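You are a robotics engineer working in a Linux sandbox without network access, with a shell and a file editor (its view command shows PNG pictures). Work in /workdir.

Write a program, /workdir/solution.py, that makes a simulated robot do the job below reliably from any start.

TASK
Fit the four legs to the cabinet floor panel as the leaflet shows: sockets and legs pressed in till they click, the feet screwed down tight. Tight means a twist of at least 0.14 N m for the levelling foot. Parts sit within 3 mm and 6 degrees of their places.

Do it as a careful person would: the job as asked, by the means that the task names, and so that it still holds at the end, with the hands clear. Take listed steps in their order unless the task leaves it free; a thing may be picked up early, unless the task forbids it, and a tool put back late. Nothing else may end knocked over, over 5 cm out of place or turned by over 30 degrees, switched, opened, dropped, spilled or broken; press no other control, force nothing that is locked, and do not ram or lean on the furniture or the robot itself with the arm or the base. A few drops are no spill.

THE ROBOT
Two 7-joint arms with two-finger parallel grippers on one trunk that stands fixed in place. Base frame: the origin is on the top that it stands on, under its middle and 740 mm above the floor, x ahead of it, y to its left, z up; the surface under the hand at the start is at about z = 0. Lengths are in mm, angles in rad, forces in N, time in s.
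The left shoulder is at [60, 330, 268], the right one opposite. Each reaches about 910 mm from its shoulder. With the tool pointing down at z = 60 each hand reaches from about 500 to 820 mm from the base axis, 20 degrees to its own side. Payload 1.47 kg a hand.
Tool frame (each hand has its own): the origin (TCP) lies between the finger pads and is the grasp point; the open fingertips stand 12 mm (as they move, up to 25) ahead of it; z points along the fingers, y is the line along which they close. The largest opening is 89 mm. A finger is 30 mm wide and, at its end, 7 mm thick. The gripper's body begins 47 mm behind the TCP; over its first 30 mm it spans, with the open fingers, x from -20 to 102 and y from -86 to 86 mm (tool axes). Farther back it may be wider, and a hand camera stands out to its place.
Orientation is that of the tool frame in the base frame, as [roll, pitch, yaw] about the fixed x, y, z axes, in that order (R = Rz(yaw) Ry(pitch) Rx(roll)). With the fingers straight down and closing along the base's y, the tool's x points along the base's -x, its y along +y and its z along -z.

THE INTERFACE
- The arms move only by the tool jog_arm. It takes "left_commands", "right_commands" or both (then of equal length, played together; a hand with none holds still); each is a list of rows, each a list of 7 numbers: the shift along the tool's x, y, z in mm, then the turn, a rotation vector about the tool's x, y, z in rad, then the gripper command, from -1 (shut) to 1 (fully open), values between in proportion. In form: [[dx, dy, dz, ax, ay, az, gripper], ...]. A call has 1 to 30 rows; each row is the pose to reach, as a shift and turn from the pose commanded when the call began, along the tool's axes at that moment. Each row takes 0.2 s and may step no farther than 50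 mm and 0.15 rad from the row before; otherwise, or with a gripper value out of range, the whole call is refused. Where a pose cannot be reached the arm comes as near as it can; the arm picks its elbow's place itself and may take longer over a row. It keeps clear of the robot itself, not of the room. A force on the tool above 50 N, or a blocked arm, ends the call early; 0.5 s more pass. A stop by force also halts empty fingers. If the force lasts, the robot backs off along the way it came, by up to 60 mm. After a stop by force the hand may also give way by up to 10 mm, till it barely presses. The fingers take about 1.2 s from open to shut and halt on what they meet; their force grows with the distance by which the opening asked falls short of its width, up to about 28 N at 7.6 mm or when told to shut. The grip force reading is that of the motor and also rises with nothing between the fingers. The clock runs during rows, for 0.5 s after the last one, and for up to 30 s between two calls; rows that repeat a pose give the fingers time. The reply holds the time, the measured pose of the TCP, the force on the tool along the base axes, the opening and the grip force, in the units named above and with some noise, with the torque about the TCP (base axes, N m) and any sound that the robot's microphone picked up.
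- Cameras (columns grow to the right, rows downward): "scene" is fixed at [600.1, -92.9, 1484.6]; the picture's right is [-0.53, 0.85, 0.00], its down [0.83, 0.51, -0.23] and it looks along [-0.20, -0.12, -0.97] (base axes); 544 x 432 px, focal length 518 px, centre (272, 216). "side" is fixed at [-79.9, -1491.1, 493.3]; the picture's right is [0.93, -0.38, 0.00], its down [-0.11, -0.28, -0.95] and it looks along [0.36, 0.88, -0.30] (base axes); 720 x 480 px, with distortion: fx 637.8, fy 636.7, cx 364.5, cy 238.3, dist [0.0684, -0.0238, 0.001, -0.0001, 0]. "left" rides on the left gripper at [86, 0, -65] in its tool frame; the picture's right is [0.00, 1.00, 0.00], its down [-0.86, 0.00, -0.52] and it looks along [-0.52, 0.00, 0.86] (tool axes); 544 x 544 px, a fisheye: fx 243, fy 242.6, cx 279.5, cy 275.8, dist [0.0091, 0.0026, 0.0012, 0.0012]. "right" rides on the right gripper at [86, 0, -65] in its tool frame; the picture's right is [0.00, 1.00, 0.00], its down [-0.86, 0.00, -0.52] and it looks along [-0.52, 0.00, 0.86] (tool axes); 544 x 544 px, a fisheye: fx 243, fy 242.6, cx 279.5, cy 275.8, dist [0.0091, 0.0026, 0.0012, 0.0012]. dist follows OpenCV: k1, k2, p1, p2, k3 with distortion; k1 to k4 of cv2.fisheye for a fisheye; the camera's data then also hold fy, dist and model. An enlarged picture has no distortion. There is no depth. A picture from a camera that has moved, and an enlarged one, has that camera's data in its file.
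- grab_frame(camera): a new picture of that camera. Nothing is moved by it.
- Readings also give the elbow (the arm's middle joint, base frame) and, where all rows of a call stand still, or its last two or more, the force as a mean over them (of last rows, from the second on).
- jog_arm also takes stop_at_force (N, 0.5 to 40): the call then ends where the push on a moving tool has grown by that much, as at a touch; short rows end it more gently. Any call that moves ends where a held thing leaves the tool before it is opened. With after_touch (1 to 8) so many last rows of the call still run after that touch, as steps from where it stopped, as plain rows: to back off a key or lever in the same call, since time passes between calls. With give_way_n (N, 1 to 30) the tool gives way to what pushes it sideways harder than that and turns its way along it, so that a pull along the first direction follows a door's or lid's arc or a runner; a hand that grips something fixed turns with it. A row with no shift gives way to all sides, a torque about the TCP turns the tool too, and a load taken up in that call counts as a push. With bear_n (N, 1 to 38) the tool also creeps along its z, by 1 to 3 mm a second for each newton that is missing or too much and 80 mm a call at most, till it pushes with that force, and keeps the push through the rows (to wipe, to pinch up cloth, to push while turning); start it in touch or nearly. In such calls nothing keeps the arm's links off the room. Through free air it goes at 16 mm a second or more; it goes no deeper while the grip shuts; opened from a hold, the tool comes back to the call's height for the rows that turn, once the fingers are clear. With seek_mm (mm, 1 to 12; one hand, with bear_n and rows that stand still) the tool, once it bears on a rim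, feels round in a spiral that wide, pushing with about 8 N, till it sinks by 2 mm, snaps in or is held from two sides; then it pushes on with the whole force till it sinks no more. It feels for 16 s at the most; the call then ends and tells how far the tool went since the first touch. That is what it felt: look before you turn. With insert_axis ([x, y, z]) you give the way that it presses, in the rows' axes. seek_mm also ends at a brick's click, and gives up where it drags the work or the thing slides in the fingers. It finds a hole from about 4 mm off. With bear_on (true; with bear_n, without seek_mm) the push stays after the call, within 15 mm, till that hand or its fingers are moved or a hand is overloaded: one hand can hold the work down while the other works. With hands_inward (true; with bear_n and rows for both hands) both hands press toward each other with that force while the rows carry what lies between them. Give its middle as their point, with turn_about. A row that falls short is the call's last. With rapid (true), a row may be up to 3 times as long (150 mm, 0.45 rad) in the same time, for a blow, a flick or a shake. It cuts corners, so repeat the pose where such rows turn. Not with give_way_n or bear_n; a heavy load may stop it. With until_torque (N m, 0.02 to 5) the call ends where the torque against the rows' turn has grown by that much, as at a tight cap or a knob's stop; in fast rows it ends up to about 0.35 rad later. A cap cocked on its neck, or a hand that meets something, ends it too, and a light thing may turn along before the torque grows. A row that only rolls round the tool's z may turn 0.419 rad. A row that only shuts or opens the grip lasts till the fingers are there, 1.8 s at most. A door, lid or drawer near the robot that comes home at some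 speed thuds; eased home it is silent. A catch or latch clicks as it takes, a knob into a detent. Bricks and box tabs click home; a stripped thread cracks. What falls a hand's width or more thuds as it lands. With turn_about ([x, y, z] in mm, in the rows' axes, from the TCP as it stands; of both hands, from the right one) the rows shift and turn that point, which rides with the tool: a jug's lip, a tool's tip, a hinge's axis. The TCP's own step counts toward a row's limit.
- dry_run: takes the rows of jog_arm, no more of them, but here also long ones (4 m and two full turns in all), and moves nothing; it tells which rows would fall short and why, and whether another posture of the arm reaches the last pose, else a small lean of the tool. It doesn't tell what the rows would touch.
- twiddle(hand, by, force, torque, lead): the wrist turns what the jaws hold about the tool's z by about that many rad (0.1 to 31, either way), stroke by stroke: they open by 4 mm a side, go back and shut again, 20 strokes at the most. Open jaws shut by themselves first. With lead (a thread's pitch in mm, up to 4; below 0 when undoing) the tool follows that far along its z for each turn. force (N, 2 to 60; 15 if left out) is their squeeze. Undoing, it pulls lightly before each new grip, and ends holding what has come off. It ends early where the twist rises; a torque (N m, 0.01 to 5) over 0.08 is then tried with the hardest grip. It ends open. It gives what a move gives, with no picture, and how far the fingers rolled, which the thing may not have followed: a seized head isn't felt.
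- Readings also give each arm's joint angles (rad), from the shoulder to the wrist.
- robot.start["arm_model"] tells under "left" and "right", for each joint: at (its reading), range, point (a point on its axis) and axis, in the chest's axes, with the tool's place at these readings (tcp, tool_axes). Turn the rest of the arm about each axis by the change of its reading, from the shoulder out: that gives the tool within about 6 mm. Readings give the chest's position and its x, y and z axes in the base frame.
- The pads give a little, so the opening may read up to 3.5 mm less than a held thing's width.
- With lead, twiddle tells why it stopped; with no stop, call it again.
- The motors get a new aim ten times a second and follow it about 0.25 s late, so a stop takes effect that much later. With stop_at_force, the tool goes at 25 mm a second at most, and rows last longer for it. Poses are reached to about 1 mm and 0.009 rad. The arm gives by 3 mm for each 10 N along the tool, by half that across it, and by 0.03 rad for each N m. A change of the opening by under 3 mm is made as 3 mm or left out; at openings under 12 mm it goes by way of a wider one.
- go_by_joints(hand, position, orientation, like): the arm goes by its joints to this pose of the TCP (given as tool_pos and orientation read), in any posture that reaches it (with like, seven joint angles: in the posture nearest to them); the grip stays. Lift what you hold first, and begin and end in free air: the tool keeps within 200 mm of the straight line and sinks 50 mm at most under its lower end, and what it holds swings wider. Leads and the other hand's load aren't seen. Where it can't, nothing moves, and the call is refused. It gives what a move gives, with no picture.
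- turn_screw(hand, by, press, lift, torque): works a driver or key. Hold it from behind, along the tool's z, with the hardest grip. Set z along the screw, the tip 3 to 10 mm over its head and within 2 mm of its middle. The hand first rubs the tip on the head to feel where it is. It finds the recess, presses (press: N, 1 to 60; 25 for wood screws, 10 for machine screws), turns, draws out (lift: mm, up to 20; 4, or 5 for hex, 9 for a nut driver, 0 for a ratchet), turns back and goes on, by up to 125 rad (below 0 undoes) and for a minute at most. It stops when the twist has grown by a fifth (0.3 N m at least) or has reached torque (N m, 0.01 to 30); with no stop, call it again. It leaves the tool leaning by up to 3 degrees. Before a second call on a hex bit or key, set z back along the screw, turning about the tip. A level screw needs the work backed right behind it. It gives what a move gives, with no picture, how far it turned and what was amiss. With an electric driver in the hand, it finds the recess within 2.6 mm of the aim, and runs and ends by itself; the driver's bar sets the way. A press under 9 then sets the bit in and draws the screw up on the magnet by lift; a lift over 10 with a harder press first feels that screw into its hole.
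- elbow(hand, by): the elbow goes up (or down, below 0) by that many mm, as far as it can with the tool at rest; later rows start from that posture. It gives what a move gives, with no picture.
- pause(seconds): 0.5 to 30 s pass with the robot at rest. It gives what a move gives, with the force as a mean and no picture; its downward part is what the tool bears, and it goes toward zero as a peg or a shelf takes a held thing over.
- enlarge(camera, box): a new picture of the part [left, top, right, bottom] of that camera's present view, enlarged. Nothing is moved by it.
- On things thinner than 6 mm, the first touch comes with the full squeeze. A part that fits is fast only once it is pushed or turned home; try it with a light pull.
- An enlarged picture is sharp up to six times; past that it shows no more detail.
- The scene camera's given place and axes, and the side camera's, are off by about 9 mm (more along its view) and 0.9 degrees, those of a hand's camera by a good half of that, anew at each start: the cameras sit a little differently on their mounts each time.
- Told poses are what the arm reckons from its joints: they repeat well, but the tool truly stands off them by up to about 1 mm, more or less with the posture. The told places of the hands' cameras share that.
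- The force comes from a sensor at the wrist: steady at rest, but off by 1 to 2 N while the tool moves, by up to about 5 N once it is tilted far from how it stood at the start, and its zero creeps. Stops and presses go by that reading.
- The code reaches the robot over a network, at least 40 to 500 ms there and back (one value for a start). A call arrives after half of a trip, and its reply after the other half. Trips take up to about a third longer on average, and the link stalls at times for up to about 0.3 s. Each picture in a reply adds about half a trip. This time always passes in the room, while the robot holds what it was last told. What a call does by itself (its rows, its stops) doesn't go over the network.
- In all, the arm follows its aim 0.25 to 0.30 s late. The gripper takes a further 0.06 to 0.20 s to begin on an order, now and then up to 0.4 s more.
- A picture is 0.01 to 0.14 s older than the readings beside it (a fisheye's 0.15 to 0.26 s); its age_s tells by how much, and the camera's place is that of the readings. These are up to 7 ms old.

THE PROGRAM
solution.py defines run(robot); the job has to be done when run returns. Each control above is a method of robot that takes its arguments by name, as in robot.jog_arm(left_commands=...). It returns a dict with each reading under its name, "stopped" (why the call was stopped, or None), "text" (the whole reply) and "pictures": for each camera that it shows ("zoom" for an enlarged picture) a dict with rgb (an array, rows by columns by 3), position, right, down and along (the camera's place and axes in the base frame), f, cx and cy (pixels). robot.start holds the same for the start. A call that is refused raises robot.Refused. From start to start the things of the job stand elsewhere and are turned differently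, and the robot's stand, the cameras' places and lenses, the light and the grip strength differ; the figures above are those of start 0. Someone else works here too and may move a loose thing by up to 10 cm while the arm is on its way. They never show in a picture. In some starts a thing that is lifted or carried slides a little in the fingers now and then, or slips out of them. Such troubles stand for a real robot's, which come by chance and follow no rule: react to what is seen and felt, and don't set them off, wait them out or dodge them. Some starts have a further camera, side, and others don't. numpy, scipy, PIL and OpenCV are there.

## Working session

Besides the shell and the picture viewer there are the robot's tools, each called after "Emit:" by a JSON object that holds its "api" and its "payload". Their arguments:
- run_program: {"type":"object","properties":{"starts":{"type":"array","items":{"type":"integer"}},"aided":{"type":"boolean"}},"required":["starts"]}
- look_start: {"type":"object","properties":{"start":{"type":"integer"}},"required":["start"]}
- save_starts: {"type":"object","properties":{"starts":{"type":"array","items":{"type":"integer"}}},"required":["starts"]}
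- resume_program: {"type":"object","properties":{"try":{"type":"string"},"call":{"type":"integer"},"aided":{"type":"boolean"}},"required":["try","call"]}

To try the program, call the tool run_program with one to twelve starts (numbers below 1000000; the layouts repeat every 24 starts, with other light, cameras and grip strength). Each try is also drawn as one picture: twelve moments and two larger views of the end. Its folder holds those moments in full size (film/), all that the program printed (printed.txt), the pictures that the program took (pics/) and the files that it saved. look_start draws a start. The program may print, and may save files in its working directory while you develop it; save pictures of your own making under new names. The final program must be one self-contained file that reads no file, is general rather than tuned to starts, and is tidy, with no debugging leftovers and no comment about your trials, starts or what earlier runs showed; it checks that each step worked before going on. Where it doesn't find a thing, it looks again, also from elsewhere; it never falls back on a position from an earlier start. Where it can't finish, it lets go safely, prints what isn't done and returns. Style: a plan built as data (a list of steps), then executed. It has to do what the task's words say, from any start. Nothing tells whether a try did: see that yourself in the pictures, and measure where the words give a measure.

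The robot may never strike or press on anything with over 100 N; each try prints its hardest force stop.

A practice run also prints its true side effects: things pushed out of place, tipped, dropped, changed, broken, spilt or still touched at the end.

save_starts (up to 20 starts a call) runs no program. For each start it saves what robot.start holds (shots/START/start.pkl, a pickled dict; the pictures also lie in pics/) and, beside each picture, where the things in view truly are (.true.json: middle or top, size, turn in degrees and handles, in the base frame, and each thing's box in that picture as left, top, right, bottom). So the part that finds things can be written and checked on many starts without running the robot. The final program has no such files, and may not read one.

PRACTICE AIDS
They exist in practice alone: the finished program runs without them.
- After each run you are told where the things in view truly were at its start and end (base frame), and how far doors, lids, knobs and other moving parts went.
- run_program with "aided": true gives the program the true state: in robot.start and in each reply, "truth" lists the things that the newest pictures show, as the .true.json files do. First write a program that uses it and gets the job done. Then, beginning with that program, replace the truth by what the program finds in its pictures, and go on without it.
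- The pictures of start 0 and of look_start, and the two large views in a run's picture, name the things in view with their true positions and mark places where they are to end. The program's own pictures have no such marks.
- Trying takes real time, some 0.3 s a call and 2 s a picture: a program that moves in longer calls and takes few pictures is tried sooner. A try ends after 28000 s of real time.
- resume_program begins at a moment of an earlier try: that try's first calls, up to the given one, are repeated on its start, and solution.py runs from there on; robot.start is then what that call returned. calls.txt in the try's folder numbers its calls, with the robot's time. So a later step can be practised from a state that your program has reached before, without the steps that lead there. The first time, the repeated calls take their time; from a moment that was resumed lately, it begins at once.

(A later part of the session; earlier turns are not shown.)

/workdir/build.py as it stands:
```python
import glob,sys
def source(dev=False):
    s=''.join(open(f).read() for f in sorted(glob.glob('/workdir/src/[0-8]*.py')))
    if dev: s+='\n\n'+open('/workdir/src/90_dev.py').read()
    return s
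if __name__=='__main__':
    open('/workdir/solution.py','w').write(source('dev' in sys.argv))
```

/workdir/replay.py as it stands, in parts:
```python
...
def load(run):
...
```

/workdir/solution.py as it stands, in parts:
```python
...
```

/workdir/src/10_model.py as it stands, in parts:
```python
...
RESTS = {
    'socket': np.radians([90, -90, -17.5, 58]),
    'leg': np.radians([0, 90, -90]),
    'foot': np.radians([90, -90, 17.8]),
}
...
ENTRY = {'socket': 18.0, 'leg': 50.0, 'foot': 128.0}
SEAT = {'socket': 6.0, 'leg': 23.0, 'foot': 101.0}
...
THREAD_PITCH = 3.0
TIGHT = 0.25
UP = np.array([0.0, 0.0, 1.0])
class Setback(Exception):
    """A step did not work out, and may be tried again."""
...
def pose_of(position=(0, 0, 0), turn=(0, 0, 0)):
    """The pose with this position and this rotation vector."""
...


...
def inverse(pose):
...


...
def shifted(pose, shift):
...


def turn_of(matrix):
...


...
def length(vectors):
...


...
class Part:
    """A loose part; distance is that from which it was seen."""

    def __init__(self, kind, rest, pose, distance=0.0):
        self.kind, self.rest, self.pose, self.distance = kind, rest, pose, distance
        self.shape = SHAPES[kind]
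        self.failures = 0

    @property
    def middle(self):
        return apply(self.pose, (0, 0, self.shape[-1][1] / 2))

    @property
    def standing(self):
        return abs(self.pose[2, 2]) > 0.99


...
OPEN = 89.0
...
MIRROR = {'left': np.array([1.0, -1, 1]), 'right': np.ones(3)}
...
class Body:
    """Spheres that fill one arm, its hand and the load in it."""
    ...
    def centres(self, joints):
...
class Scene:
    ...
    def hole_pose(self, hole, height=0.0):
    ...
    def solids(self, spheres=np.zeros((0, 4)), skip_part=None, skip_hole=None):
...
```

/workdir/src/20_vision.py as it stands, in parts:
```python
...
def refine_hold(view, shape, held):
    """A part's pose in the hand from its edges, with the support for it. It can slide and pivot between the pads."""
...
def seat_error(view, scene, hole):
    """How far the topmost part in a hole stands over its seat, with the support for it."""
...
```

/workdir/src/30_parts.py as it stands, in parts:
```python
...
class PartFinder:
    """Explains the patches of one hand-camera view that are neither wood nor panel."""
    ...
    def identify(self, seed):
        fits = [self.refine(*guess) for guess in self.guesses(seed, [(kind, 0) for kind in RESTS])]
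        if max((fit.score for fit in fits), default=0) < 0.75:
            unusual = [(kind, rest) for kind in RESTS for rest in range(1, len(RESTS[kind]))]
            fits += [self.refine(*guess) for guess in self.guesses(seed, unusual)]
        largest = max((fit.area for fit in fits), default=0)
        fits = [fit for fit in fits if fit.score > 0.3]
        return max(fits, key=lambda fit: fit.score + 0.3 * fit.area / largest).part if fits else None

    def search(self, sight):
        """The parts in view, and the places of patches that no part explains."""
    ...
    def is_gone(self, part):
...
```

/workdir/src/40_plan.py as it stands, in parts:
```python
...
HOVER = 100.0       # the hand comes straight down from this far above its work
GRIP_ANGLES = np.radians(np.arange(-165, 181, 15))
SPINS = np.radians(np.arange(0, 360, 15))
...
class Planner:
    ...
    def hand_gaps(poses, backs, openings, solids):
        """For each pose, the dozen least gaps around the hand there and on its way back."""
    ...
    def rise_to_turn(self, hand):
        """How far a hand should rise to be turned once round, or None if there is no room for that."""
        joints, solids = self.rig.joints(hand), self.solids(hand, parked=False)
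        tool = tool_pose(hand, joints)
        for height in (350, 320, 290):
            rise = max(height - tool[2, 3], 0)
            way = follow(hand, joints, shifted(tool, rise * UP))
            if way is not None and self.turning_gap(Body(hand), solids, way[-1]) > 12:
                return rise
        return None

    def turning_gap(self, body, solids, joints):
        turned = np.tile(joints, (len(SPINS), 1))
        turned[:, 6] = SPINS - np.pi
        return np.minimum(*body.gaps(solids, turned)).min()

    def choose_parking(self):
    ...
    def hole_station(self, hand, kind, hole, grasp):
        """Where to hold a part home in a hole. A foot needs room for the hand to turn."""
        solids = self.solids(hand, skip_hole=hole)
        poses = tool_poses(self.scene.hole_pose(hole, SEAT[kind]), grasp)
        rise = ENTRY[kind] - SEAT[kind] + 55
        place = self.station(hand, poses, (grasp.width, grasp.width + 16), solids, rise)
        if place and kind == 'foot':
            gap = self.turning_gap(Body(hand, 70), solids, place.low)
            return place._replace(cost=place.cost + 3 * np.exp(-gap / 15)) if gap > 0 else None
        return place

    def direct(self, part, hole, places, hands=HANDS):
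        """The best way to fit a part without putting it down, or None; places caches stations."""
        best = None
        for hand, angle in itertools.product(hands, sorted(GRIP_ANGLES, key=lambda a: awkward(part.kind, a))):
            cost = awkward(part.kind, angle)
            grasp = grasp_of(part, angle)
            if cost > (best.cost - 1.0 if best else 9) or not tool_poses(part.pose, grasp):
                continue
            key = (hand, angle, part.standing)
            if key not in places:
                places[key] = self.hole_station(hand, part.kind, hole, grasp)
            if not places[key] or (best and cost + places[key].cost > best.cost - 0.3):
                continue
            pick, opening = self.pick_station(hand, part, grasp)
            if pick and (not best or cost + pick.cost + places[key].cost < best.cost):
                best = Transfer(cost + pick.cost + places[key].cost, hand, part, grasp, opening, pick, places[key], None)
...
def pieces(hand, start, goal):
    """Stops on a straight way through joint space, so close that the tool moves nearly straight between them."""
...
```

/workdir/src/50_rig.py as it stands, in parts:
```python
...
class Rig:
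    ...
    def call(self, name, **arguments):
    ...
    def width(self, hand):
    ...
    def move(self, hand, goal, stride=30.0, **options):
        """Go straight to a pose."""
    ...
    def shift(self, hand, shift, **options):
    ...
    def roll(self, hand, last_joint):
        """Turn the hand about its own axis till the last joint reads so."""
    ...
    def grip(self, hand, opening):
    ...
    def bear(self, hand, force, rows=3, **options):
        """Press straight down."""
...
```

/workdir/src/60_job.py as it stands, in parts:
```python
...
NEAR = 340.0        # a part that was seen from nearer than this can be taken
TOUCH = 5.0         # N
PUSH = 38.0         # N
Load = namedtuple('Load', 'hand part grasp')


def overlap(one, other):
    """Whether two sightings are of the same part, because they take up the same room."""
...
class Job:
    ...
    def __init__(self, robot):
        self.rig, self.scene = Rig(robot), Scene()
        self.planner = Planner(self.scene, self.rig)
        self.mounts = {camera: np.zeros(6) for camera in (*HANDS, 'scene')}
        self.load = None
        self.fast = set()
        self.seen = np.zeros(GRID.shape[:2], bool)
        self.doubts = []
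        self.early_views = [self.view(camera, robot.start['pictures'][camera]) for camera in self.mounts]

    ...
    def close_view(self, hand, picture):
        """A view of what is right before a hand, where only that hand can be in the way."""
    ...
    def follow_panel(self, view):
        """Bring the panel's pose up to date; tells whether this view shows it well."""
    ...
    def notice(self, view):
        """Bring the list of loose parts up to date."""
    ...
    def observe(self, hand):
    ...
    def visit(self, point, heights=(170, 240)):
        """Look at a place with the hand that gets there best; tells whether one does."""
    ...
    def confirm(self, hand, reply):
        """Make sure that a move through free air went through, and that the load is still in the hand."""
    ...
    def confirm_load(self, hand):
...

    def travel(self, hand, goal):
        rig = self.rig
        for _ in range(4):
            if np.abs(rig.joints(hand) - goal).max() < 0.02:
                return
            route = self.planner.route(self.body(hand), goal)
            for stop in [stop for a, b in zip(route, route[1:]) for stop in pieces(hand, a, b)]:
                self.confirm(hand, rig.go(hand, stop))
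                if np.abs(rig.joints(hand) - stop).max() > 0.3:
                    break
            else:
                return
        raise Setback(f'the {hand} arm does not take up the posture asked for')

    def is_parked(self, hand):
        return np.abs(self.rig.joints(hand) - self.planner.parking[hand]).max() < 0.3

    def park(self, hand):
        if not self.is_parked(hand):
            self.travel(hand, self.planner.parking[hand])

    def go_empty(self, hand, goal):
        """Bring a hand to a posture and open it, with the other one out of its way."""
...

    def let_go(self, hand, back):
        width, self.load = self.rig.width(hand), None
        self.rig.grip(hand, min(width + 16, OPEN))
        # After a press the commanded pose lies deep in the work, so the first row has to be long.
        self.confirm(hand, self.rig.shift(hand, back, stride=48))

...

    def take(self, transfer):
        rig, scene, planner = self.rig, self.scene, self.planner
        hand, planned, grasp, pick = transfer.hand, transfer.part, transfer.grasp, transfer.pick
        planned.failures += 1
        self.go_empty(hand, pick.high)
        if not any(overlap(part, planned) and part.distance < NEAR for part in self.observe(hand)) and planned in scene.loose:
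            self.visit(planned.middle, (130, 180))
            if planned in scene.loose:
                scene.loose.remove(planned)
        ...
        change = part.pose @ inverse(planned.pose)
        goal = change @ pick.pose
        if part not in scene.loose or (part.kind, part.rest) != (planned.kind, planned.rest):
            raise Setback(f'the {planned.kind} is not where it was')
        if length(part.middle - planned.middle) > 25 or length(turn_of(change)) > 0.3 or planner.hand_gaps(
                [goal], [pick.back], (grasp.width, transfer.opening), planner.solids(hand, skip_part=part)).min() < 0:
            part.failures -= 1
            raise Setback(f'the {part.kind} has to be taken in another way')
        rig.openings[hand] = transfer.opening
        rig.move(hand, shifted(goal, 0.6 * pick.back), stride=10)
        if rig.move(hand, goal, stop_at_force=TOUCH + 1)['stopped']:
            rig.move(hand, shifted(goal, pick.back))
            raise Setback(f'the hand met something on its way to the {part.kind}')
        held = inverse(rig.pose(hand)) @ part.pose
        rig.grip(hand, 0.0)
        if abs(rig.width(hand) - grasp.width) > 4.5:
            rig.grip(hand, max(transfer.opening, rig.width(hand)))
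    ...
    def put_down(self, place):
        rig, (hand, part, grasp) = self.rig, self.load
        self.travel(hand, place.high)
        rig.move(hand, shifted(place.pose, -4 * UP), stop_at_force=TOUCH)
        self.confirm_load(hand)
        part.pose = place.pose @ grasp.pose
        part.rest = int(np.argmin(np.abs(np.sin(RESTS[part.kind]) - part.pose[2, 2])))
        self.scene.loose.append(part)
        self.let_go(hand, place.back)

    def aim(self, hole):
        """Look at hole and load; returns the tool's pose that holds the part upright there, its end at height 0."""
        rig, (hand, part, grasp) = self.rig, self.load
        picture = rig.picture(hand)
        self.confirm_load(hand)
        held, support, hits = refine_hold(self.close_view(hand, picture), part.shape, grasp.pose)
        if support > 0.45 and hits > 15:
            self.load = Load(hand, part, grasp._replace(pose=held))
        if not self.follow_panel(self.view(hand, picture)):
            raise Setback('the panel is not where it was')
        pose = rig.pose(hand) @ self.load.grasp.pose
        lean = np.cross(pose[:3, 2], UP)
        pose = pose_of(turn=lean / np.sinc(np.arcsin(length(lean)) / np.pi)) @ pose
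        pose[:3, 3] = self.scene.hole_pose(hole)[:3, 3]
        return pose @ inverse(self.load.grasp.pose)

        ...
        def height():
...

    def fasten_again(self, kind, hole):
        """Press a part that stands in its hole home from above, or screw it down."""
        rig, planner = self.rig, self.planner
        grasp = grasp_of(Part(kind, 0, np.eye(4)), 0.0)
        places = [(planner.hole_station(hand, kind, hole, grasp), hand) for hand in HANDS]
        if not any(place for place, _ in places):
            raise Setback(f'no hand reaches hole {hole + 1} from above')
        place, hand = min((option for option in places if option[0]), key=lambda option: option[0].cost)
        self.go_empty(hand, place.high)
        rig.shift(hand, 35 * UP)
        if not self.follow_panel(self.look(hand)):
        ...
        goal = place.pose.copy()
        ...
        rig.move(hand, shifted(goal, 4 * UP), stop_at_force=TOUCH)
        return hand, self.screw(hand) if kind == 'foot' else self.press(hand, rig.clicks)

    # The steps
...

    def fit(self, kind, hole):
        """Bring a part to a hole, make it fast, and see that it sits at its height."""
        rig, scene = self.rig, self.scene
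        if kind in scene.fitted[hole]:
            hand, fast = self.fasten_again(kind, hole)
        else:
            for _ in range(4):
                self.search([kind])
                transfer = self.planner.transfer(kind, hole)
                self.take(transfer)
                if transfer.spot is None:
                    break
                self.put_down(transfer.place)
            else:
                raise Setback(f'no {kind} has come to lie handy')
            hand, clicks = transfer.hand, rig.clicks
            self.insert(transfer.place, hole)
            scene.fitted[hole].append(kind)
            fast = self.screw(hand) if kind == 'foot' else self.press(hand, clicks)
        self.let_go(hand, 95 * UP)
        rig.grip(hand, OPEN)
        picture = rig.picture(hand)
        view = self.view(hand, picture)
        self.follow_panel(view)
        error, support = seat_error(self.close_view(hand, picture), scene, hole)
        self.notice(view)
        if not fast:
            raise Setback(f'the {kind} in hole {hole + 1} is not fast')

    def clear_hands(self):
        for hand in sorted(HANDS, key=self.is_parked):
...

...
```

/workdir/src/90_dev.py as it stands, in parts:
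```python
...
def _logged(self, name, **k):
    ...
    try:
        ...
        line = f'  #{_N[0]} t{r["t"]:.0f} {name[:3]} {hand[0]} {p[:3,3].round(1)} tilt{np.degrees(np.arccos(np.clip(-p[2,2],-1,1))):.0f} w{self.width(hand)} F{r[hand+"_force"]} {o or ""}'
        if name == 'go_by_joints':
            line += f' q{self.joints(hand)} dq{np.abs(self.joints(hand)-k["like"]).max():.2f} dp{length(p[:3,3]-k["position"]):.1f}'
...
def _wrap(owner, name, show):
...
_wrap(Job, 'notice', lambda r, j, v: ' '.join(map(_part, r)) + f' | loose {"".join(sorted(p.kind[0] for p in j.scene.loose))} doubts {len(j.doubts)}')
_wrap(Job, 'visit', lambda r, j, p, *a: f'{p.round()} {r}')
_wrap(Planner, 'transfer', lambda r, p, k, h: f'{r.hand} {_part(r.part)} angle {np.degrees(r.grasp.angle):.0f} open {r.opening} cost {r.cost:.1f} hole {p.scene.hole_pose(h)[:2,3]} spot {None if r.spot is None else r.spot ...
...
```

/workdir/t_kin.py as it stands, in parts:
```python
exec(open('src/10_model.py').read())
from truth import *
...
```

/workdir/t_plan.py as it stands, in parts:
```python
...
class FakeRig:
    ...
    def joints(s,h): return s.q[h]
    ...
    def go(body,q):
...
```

```bash
cd /workdir; export OMP_NUM_THREADS=1 OPENBLAS_NUM_THREADS=1; python3 - <<'EOF'
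def sub(p,pairs):
    s=open(p).read()
    for a,b in pairs:
        assert s.count(a)==1,(p,a,s.count(a))
        s=s.replace(a,b)
    open(p,'w').write(s)
open('/workdir/edit.py','w').write('''def sub(p,*pairs):
    p='/workdir/src/'+p
    s=open(p).read()
    for a,b in pairs:
        assert s.count(a)==1,(p,a,s.count(a))
        s=s.replace(a,b)
    open(p,'w').write(s)
def between(p,a,b,new):
    p='/workdir/src/'+p
    s=open(p).read()
    assert s.count(a)==1,(a,s.count(a))
    i=s.index(a); j=s.index(b,i+1)
    open(p,'w').write(s[:i]+new+s[j:])
''')
from edit import *
sub('10_model.py',('''    """A loose part; distance is that from which it was seen."""''','''    """A loose part; distance is that from which it was seen, lengthened where it was seen poorly."""'''))
sub('30_parts.py',('''        fits = [fit for fit in fits if fit.score > 0.3]
        return max(fits, key=lambda fit: fit.score + 0.3 * fit.area / largest).part if fits else None
''','''        rated = sorted(((fit.score + 0.3 * fit.area / largest, fit.part) for fit in fits if fit.score > 0.3),
                       key=lambda option: -option[0])
        if not rated:
            return None
        rating, part = rated[0]
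        rival = max((score for score, other in rated
                     if other.kind != part.kind or other.pose[:3, 2] @ part.pose[:3, 2] < 0.8), default=0)
        part.distance /= min(0.5 + 5 * (rating - rival), 1)
        return part
'''))
sub('40_plan.py',('''        if place and kind == 'foot':
            gap = self.turning_gap(Body(hand, 70), solids, place.low)
            return place._replace(cost=place.cost + 3 * np.exp(-gap / 15)) if gap > 0 else None
        return place
''','''        if place and kind == 'foot':
            stroke = self.stroke(hand, hole, place.low)[1]
            return place._replace(cost=place.cost + STROKE - stroke) if stroke > 0.7 else None
        return place

    def stroke(self, hand, hole, joints):
        """The last joint's angle at which a screwing stroke can begin, and how long that stroke can be."""
        sense = MIRROR[hand][1]
        rolls = np.arange(-30, 31) / 10
        turned = np.tile(joints, (len(rolls), 1))
        turned[:, 6] = rolls * sense
        gaps = np.minimum(*Body(hand, 72).gaps(self.solids(hand, skip_hole=hole), turned))
        now = np.argmin(np.abs(turned[:, 6] - joints[6]))
        runs = ndimage.label(gaps > min(18, gaps[now] - 1))[0]
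        clear = rolls[(runs == runs[now]) & (np.abs(rolls) < 2.25)]
        if len(clear) == 0:
            return joints[6], 0.0
        stroke = min(clear[-1] - clear[0], STROKE)
        return sense * np.clip(rolls[now] - stroke / 2, clear[0], clear[-1] - stroke), stroke
'''),
('''GRIP_ANGLES =''','''STROKE = 2.0        # the longest turn of the hand with one grip on a foot
GRIP_ANGLES ='''),
('''            if way is not None and self.turning_gap(Body(hand), solids, way[-1]) > 12:
                return rise
        return None

    def turning_gap(self, body, solids, joints):
        turned = np.tile(joints, (len(SPINS), 1))
        turned[:, 6] = SPINS - np.pi
        return np.minimum(*body.gaps(solids, turned)).min()
''','''            if way is not None:
                turned = np.tile(way[-1], (len(SPINS), 1))
                turned[:, 6] = SPINS - np.pi
                if np.minimum(*Body(hand).gaps(solids, turned)).min() > 12:
                    return rise
        return None
'''))
between('60_job.py','    def travel(self','    def is_parked','''    def travel(self, hand, goal):
        """Go to a posture by a clear way, which is planned anew where the arm strays from it."""
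        rig, body = self.rig, self.body(hand)

        def stray(posture):
            return length(body.centres(rig.joints(hand)) - body.centres(posture))

        for _ in range(6):
            if stray(goal).max() < 6:
                return
            route = self.planner.route(body, goal)
            for stop in [stop for a, b in zip(route, route[1:]) for stop in pieces(hand, a, b)]:
                self.confirm(hand, rig.go(hand, stop))
                if stray(stop).max() > 60:
                    break
            if stray(goal)[body.link == 7].max() < 15 and stray(goal).max() < 150:
                return
        self.planner.barred[hand].append(goal)
        raise Setback(f'the {hand} arm does not take up the posture asked for')

''')
between('60_job.py','    def take(self','        rig.openings[hand] = transfer.opening','''    def sight(self, hand, pick, planned):
        """See a part afresh from above it, and from elsewhere too if that view is not clear."""
        scene = self.scene

        def sighting():
            part = next((part for part in scene.loose if overlap(part, planned)), None)
            if not part:
                raise Setback(f'the {planned.kind} is not where it was')
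            return part

        self.go_empty(hand, pick.high)
        planned.distance = np.inf
        self.observe(hand)
        if sighting().distance > NEAR:
            self.visit(sighting().middle, (130, 180))
            if planned in scene.loose:
                scene.loose.remove(planned)
            if sighting().distance > NEAR * (1 + planned.failures / 2):
                raise Setback(f'the {planned.kind} is not clearly seen')
            self.go_empty(hand, pick.high)
        return sighting()

    def take(self, transfer):
        rig, scene, planner = self.rig, self.scene, self.planner
        hand, planned, grasp, pick = transfer.hand, transfer.part, transfer.grasp, transfer.pick
        planned.failures += 1
        part = self.sight(hand, pick, planned)
        change = part.pose @ inverse(planned.pose)
        goal = change @ pick.pose
        if (part.kind != planned.kind or length(part.middle - planned.middle) > 25 or length(turn_of(change)) > 0.3
                or planner.hand_gaps([goal], [pick.back], (grasp.width, transfer.opening),
                                     planner.solids(hand, skip_part=part)).min() < 0):
            part.failures -= 0.5
            raise Setback(f'the {part.kind} has to be taken in another way')
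''')
between('60_job.py','    def aim(self','    def fasten_again','''    def check_hold(self, picture):
        """See how the load sits between the fingers."""
        hand, part, grasp = self.load
        self.confirm_load(hand)
        view = self.close_view(hand, picture)
        held, support, hits = refine_hold(view, part.shape, grasp.pose)
        if part.kind == 'leg':
            end_for_end = pose_of(part.shape[-1][1] * UP, (0, np.pi, 0))
            turned, turned_support, turned_hits = refine_hold(view, part.shape, grasp.pose @ end_for_end)
            if turned_support > support + 0.15 and turned_hits > 15:
                self.load = Load(hand, part, grasp._replace(pose=turned))
                raise Setback('the leg is held the wrong way round')
        if support > 0.45 and hits > 15:
            self.load = Load(hand, part, grasp._replace(pose=held))

    def aim(self, hole):
        """Look at hole and load; returns the tool's pose that holds the part upright there, its end at height 0."""
        rig, hand = self.rig, self.load.hand
        picture = rig.picture(hand)
        self.check_hold(picture)
        if not self.follow_panel(self.view(hand, picture)):
            raise Setback('the panel is not where it was')
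        pose = rig.pose(hand) @ self.load.grasp.pose
        lean = np.cross(pose[:3, 2], UP)
        pose = pose_of(turn=lean / np.sinc(np.arcsin(length(lean)) / np.pi)) @ pose
        pose[:3, 3] = self.scene.hole_pose(hole)[:3, 3]
        return pose @ inverse(self.load.grasp.pose)

    def insert(self, place, hole):
        """Lower the load into a hole, feeling for it where need be."""
        rig, (hand, part, _) = self.rig, self.load
        entry = ENTRY[part.kind]

        def depth():
            self.confirm_load(hand)
            return entry - (rig.pose(hand) @ self.load.grasp.pose)[2, 3]

        for _ in range(4):
            self.travel(hand, place.high)
            goal = self.aim(hole)
            if length(goal[:2, 3] - place.pose[:2, 3]) < 20 and length(turn_of(inverse(goal) @ place.pose)) < 0.2:
                rig.move(hand, shifted(goal, (entry + 35) * UP), stride=10)
                if not rig.move(hand, shifted(goal, (entry + 5) * UP), stop_at_force=TOUCH)['stopped']:
                    rig.move(hand, shifted(goal, (entry + 4) * UP))
                    rig.move(hand, shifted(goal, (SEAT[part.kind] - 3) * UP), stride=3, stop_at_force=TOUCH)
                if -4 < depth() < 5:
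                    rig.bear(hand, 10, rows=8)
                if -4 < depth() < 5:
                    rig.bear(hand, 10 if part.kind == 'foot' else PUSH, seek_mm=5)
                if depth() > 5:
                    return
                self.confirm(hand, rig.shift(hand, 50 * UP, stride=48))
            place = self.planner.hole_station(hand, part.kind, hole, self.load.grasp)
            if not place:
                break
        raise Setback(f'the {part.kind} does not go into hole {hole + 1}')

    def press(self, hand, clicks):
        """Press down till there is a further click; tells whether there was."""
        for _ in range(2):
            if self.rig.clicks == clicks:
                self.rig.bear(hand, PUSH, rows=15)
        return self.rig.clicks > clicks

    def screw(self, hand, hole):
        """Turn the foot between the fingers stroke by stroke; tells whether it got tight."""
        rig = self.rig
        start, stroke = self.planner.stroke(hand, hole, rig.joints(hand))
        self.release(hand)
        for _ in range(int(MOST_TURN / max(stroke, 0.7))):
            self.confirm(hand, rig.roll(hand, start))
            reply = rig.call('twiddle', hand=hand, by=max(stroke, 0.3), force=20, torque=TIGHT, lead=THREAD_PITCH)
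            rig.openings[hand] = rig.width(hand)
            if reply['stopped']:
                return 'rose to the torque' in reply['stopped']
        return False

''')
sub('60_job.py',
('''    def let_go(self, hand, back):
        width, self.load = self.rig.width(hand), None
        self.rig.grip(hand, min(width + 16, OPEN))
''','''    def release(self, hand):
        if self.load:
            self.load = None
            self.rig.grip(hand, min(self.rig.width(hand) + 16, OPEN))

    def let_go(self, hand, back):
        self.release(hand)
'''),
("        self.fast = set()\n",""),
("""        part.rest = int(np.argmin(np.abs(np.sin(RESTS[part.kind]) - part.pose[2, 2])))
""","""        part.rest = int(np.argmin(np.abs(np.sin(RESTS[part.kind]) - part.pose[2, 2])))
        part.distance = 1.2 * NEAR
"""),
("""        return hand, self.screw(hand) if kind == 'foot' else self.press(hand, rig.clicks)
""","""        return hand, self.screw(hand, hole) if kind == 'foot' else self.press(hand, rig.clicks)

    def inspect(self, hand, kind, hole):
        \"\"\"Look at a part that was just put into a hole; returns how far it stands over its seat, or None if unclear.\"\"\"
        scene = self.scene
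        self.rig.grip(hand, OPEN)
        picture = self.rig.picture(hand)
        view = self.view(hand, picture)
        self.follow_panel(view)
        error, support = seat_error(self.close_view(hand, picture), scene, hole)
        scene.fitted[hole].remove(kind)
        if support > 0.5 or not PartFinder(view, scene).is_gone(Part(kind, 0, scene.hole_pose(hole, SEAT[kind]))):
            scene.fitted[hole].append(kind)
        self.notice(view)
        if kind not in scene.fitted[hole]:
            raise Setback(f'the {kind} has not stayed in hole {hole + 1}')
        return error if support > 0.5 else None
"""),
("PUSH = 38.0         # N\n","PUSH = 38.0         # N\nMOST_TURN = 32.0    # a foot is tight after about three turns\n"))
between('60_job.py','    def fit(self','    def clear_hands','''    def fit(self, kind, hole):
        """Bring a part to a hole, make it fast, and see that it sits at its height."""
        rig, scene = self.rig, self.scene
        again = kind in scene.fitted[hole]
        if again:
            hand, fast = self.fasten_again(kind, hole)
        else:
            for _ in range(4):
                self.search([kind])
                transfer = self.planner.transfer(kind, hole)
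                self.take(transfer)
                if transfer.spot is None:
                    break
                self.put_down(transfer.place)
            else:
                raise Setback(f'no {kind} has come to lie handy')
            hand, clicks = transfer.hand, rig.clicks
            self.insert(transfer.place, hole)
            scene.fitted[hole].append(kind)
            fast = self.screw(hand, hole) if kind == 'foot' else self.press(hand, clicks)
        self.let_go(hand, 95 * UP)
        error = self.inspect(hand, kind, hole)
        if error is not None and error > 2.5:
            raise Setback(f'the {kind} stands {error:.0f} mm over its seat in hole {hole + 1}')
        # A part that was home already gives no second click.
        if not fast and not (again and kind != 'foot' and error is not None and error < 1.5):
            raise Setback(f'the {kind} in hole {hole + 1} is not fast')

''')
EOF
python3 - <<'EOF'
import sys; sys.path.insert(0,'/workdir')
from edit import *
sub('90_dev.py',("_wrap(Job, 'visit'","_wrap(Planner, 'stroke', lambda r, p, h, k, j: f'{r[0]:.1f} {r[1]:.1f}' if (j == p.rig.joints(h)).all() else '')\n_wrap(Job, 'visit'"),
("        if name == 'go_by_joints':","        if name == 'twiddle': line += f' q{self.joints(hand)}'\n        if name == 'go_by_joints':"))
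EOF
cat >> t_rec.py <<'EOF'
EOF
sed -i 's/if e>12 or KIND\[t\[.name.\]\]!=p.kind or abs(p.middle\[2\]-t\[.centre.\]\[2\])>3:/flip=bool(t) and p.kind=="leg" and p.rest==0 and abs((np.degrees(yaw_of(p.pose))-t["yaw"]+180)%360-180)>20\n            if p.distance>544: continue\n            if flip or e>12 or KIND[t["name"]]!=p.kind or abs(p.middle[2]-t["centre"][2])>3:/' t_rec.py; python3 t_rec.py 017_start18 017_start3 2>&1 | cut -c1-220; python3 t_plan.py 15 22 0 20 2>&1 | tail -30 | cut -c1-250
```

```text
  017_start18 41 WRONG leg0[320.  48.  34.] r237 e2 threaded leg [319.0, 46.0, 34.0]
  017_start18 42 WRONG leg0[319.  48.  34.] r204 e2 threaded leg [319.0, 46.0, 34.0]
  017_start18 45 WRONG leg0[320.  48.  34.] r402 e2 threaded leg [319.0, 46.0, 34.0]
  017_start18 46 WRONG leg0[320.  47.  34.] r314 e1 threaded leg [319.0, 46.0, 34.0]
  017_start18 47 WRONG leg0[319.  47.  34.] r293 e1 threaded leg [319.0, 46.0, 34.0]
  017_start18 54 WRONG leg0[320.  46.  34.] r243 e1 threaded leg [319.0, 46.0, 34.0]
  017_start18 62 WRONG leg0[320.  47.  34.] r302 e2 threaded leg [319.0, 46.0, 34.0]
  017_start18 63 WRONG leg0[320.  48.  34.] r238 e2 threaded leg [319.0, 46.0, 34.0]
  017_start18 64 WRONG leg0[320.  48.  34.] r204 e2 threaded leg [319.0, 46.0, 34.0]
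  017_start18 65 WRONG leg0[319.  48.  34.] r319 e2 threaded leg [319.0, 46.0, 34.0]
  017_start18 66 WRONG leg0[320.  48.  34.] r362 e2 threaded leg [319.0, 46.0, 34.0]
  017_start18 67 WRONG leg0[319.  47.  34.] r365 e2 threaded leg [319.0, 46.0, 34.0]
  017_start18 68 WRONG leg0[318.  47.  34.] r307 e1 threaded leg [319.0, 46.0, 34.0]
  017_start18 71 WRONG leg0[318.  46.  34.] r238 e1 threaded leg [319.0, 46.0, 34.0]
  017_start18 72 WRONG leg0[320.  48.  34.] r237 e2 threaded leg [319.0, 46.0, 34.0]
  017_start18 73 WRONG leg0[320.  48.  34.] r204 e2 threaded leg [319.0, 46.0, 34.0]
  017_start18 74 WRONG leg0[320.  48.  34.] r320 e2 threaded leg [319.0, 46.0, 34.0]
  017_start18 79 WRONG leg0[320.  47.  34.] r291 e1 threaded leg [319.0, 46.0, 34.0]
  017_start18 80 WRONG leg0[320.  48.  34.] r237 e3 threaded leg [319.0, 46.0, 34.0]
  017_start18 81 WRONG leg0[320.  48.  34.] r204 e2 threaded leg [319.0, 46.0, 34.0]
  017_start18 82 WRONG leg0[320.  48.  34.] r320 e2 threaded leg [319.0, 46.0, 34.0]
  017_start18 83 WRONG leg0[320.  47.  34.] r320 e1 threaded leg [319.0, 46.0, 34.0]
  017_start18 84 WRONG leg0[320.  48.  34.] r237 e2 threaded leg [319.0, 46.0, 34.0]
  017_start18 85 WRONG leg0[320.  48.  34.] r204 e2 threaded leg [319.0, 46.0, 34.0]
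  017_start18 86 WRONG leg0[319.  48.  34.] r319 e2 threaded leg [319.0, 46.0, 34.0]
  017_start18 87 WRONG leg0[320.  47.  34.] r319 e1 threaded leg [319.0, 46.0, 34.0]
  017_start18 88 WRONG leg0[320.  48.  34.] r237 e3 threaded leg [319.0, 46.0, 34.0]
  017_start18 89 WRONG leg0[320.  48.  34.] r205 e2 threaded leg [319.0, 46.0, 34.0]
017_start18 good/wrong/miss [99, 28, 0]
017_start3 good/wrong/miss [50, 0, 0]
15 6s 72 78/75 [0.0, -1.7] sL0(1.0) sL-45(2.3) sR0(1.4) sR0(1.0) lL-45(1.4) lR-60(1.7) lR-45(1.1) lR105*(2.5) lR-45(1.2) fL0(0.9) fR0(4.2) fR0(1.2) fR45*(2.0) fR0(0.7)
22 11s 64 70/58 [-0.8, 0.6] sL-45(3.4) sR-15(1.6) sL45(2.3) sL0(1.0) lL-120*(3.0) lL-105*(3.4) lL-45(1.1) lR-60(1.6) lR-45(1.2) FAIL no leg can be brought to hole 4 fL0(1.1) fL0(0.7) fR0(1.0) fL0(0.7)
0 3s 44 44/43 [-0.5, -1.5] sR0(1.2) sR0(1.0) sR0(1.2) sR-30(1.8) lR-45(2.0) lR-45(1.0) lR-60(1.2) lR-45(1.7) fR0(0.7) fL0(0.7) fL0(0.6) fR0(1.8)
20 3s 48 53/52 [-1.5, 0.1] sR-30(1.9) sL-15(1.4) sL0(0.9) sL0(1.1) lR-45(1.3) lR-30(1.3) lL-60(1.4) lL-45(1.0) fL0(1.5) fL0(0.8) fL0(0.6) fL0(0.7)
```

```bash
cd /workdir; python3 build.py dev; python3 -m pyflakes solution.py 2>/dev/null | head; python3 -c "import solution"
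```

```text
(no output)
```

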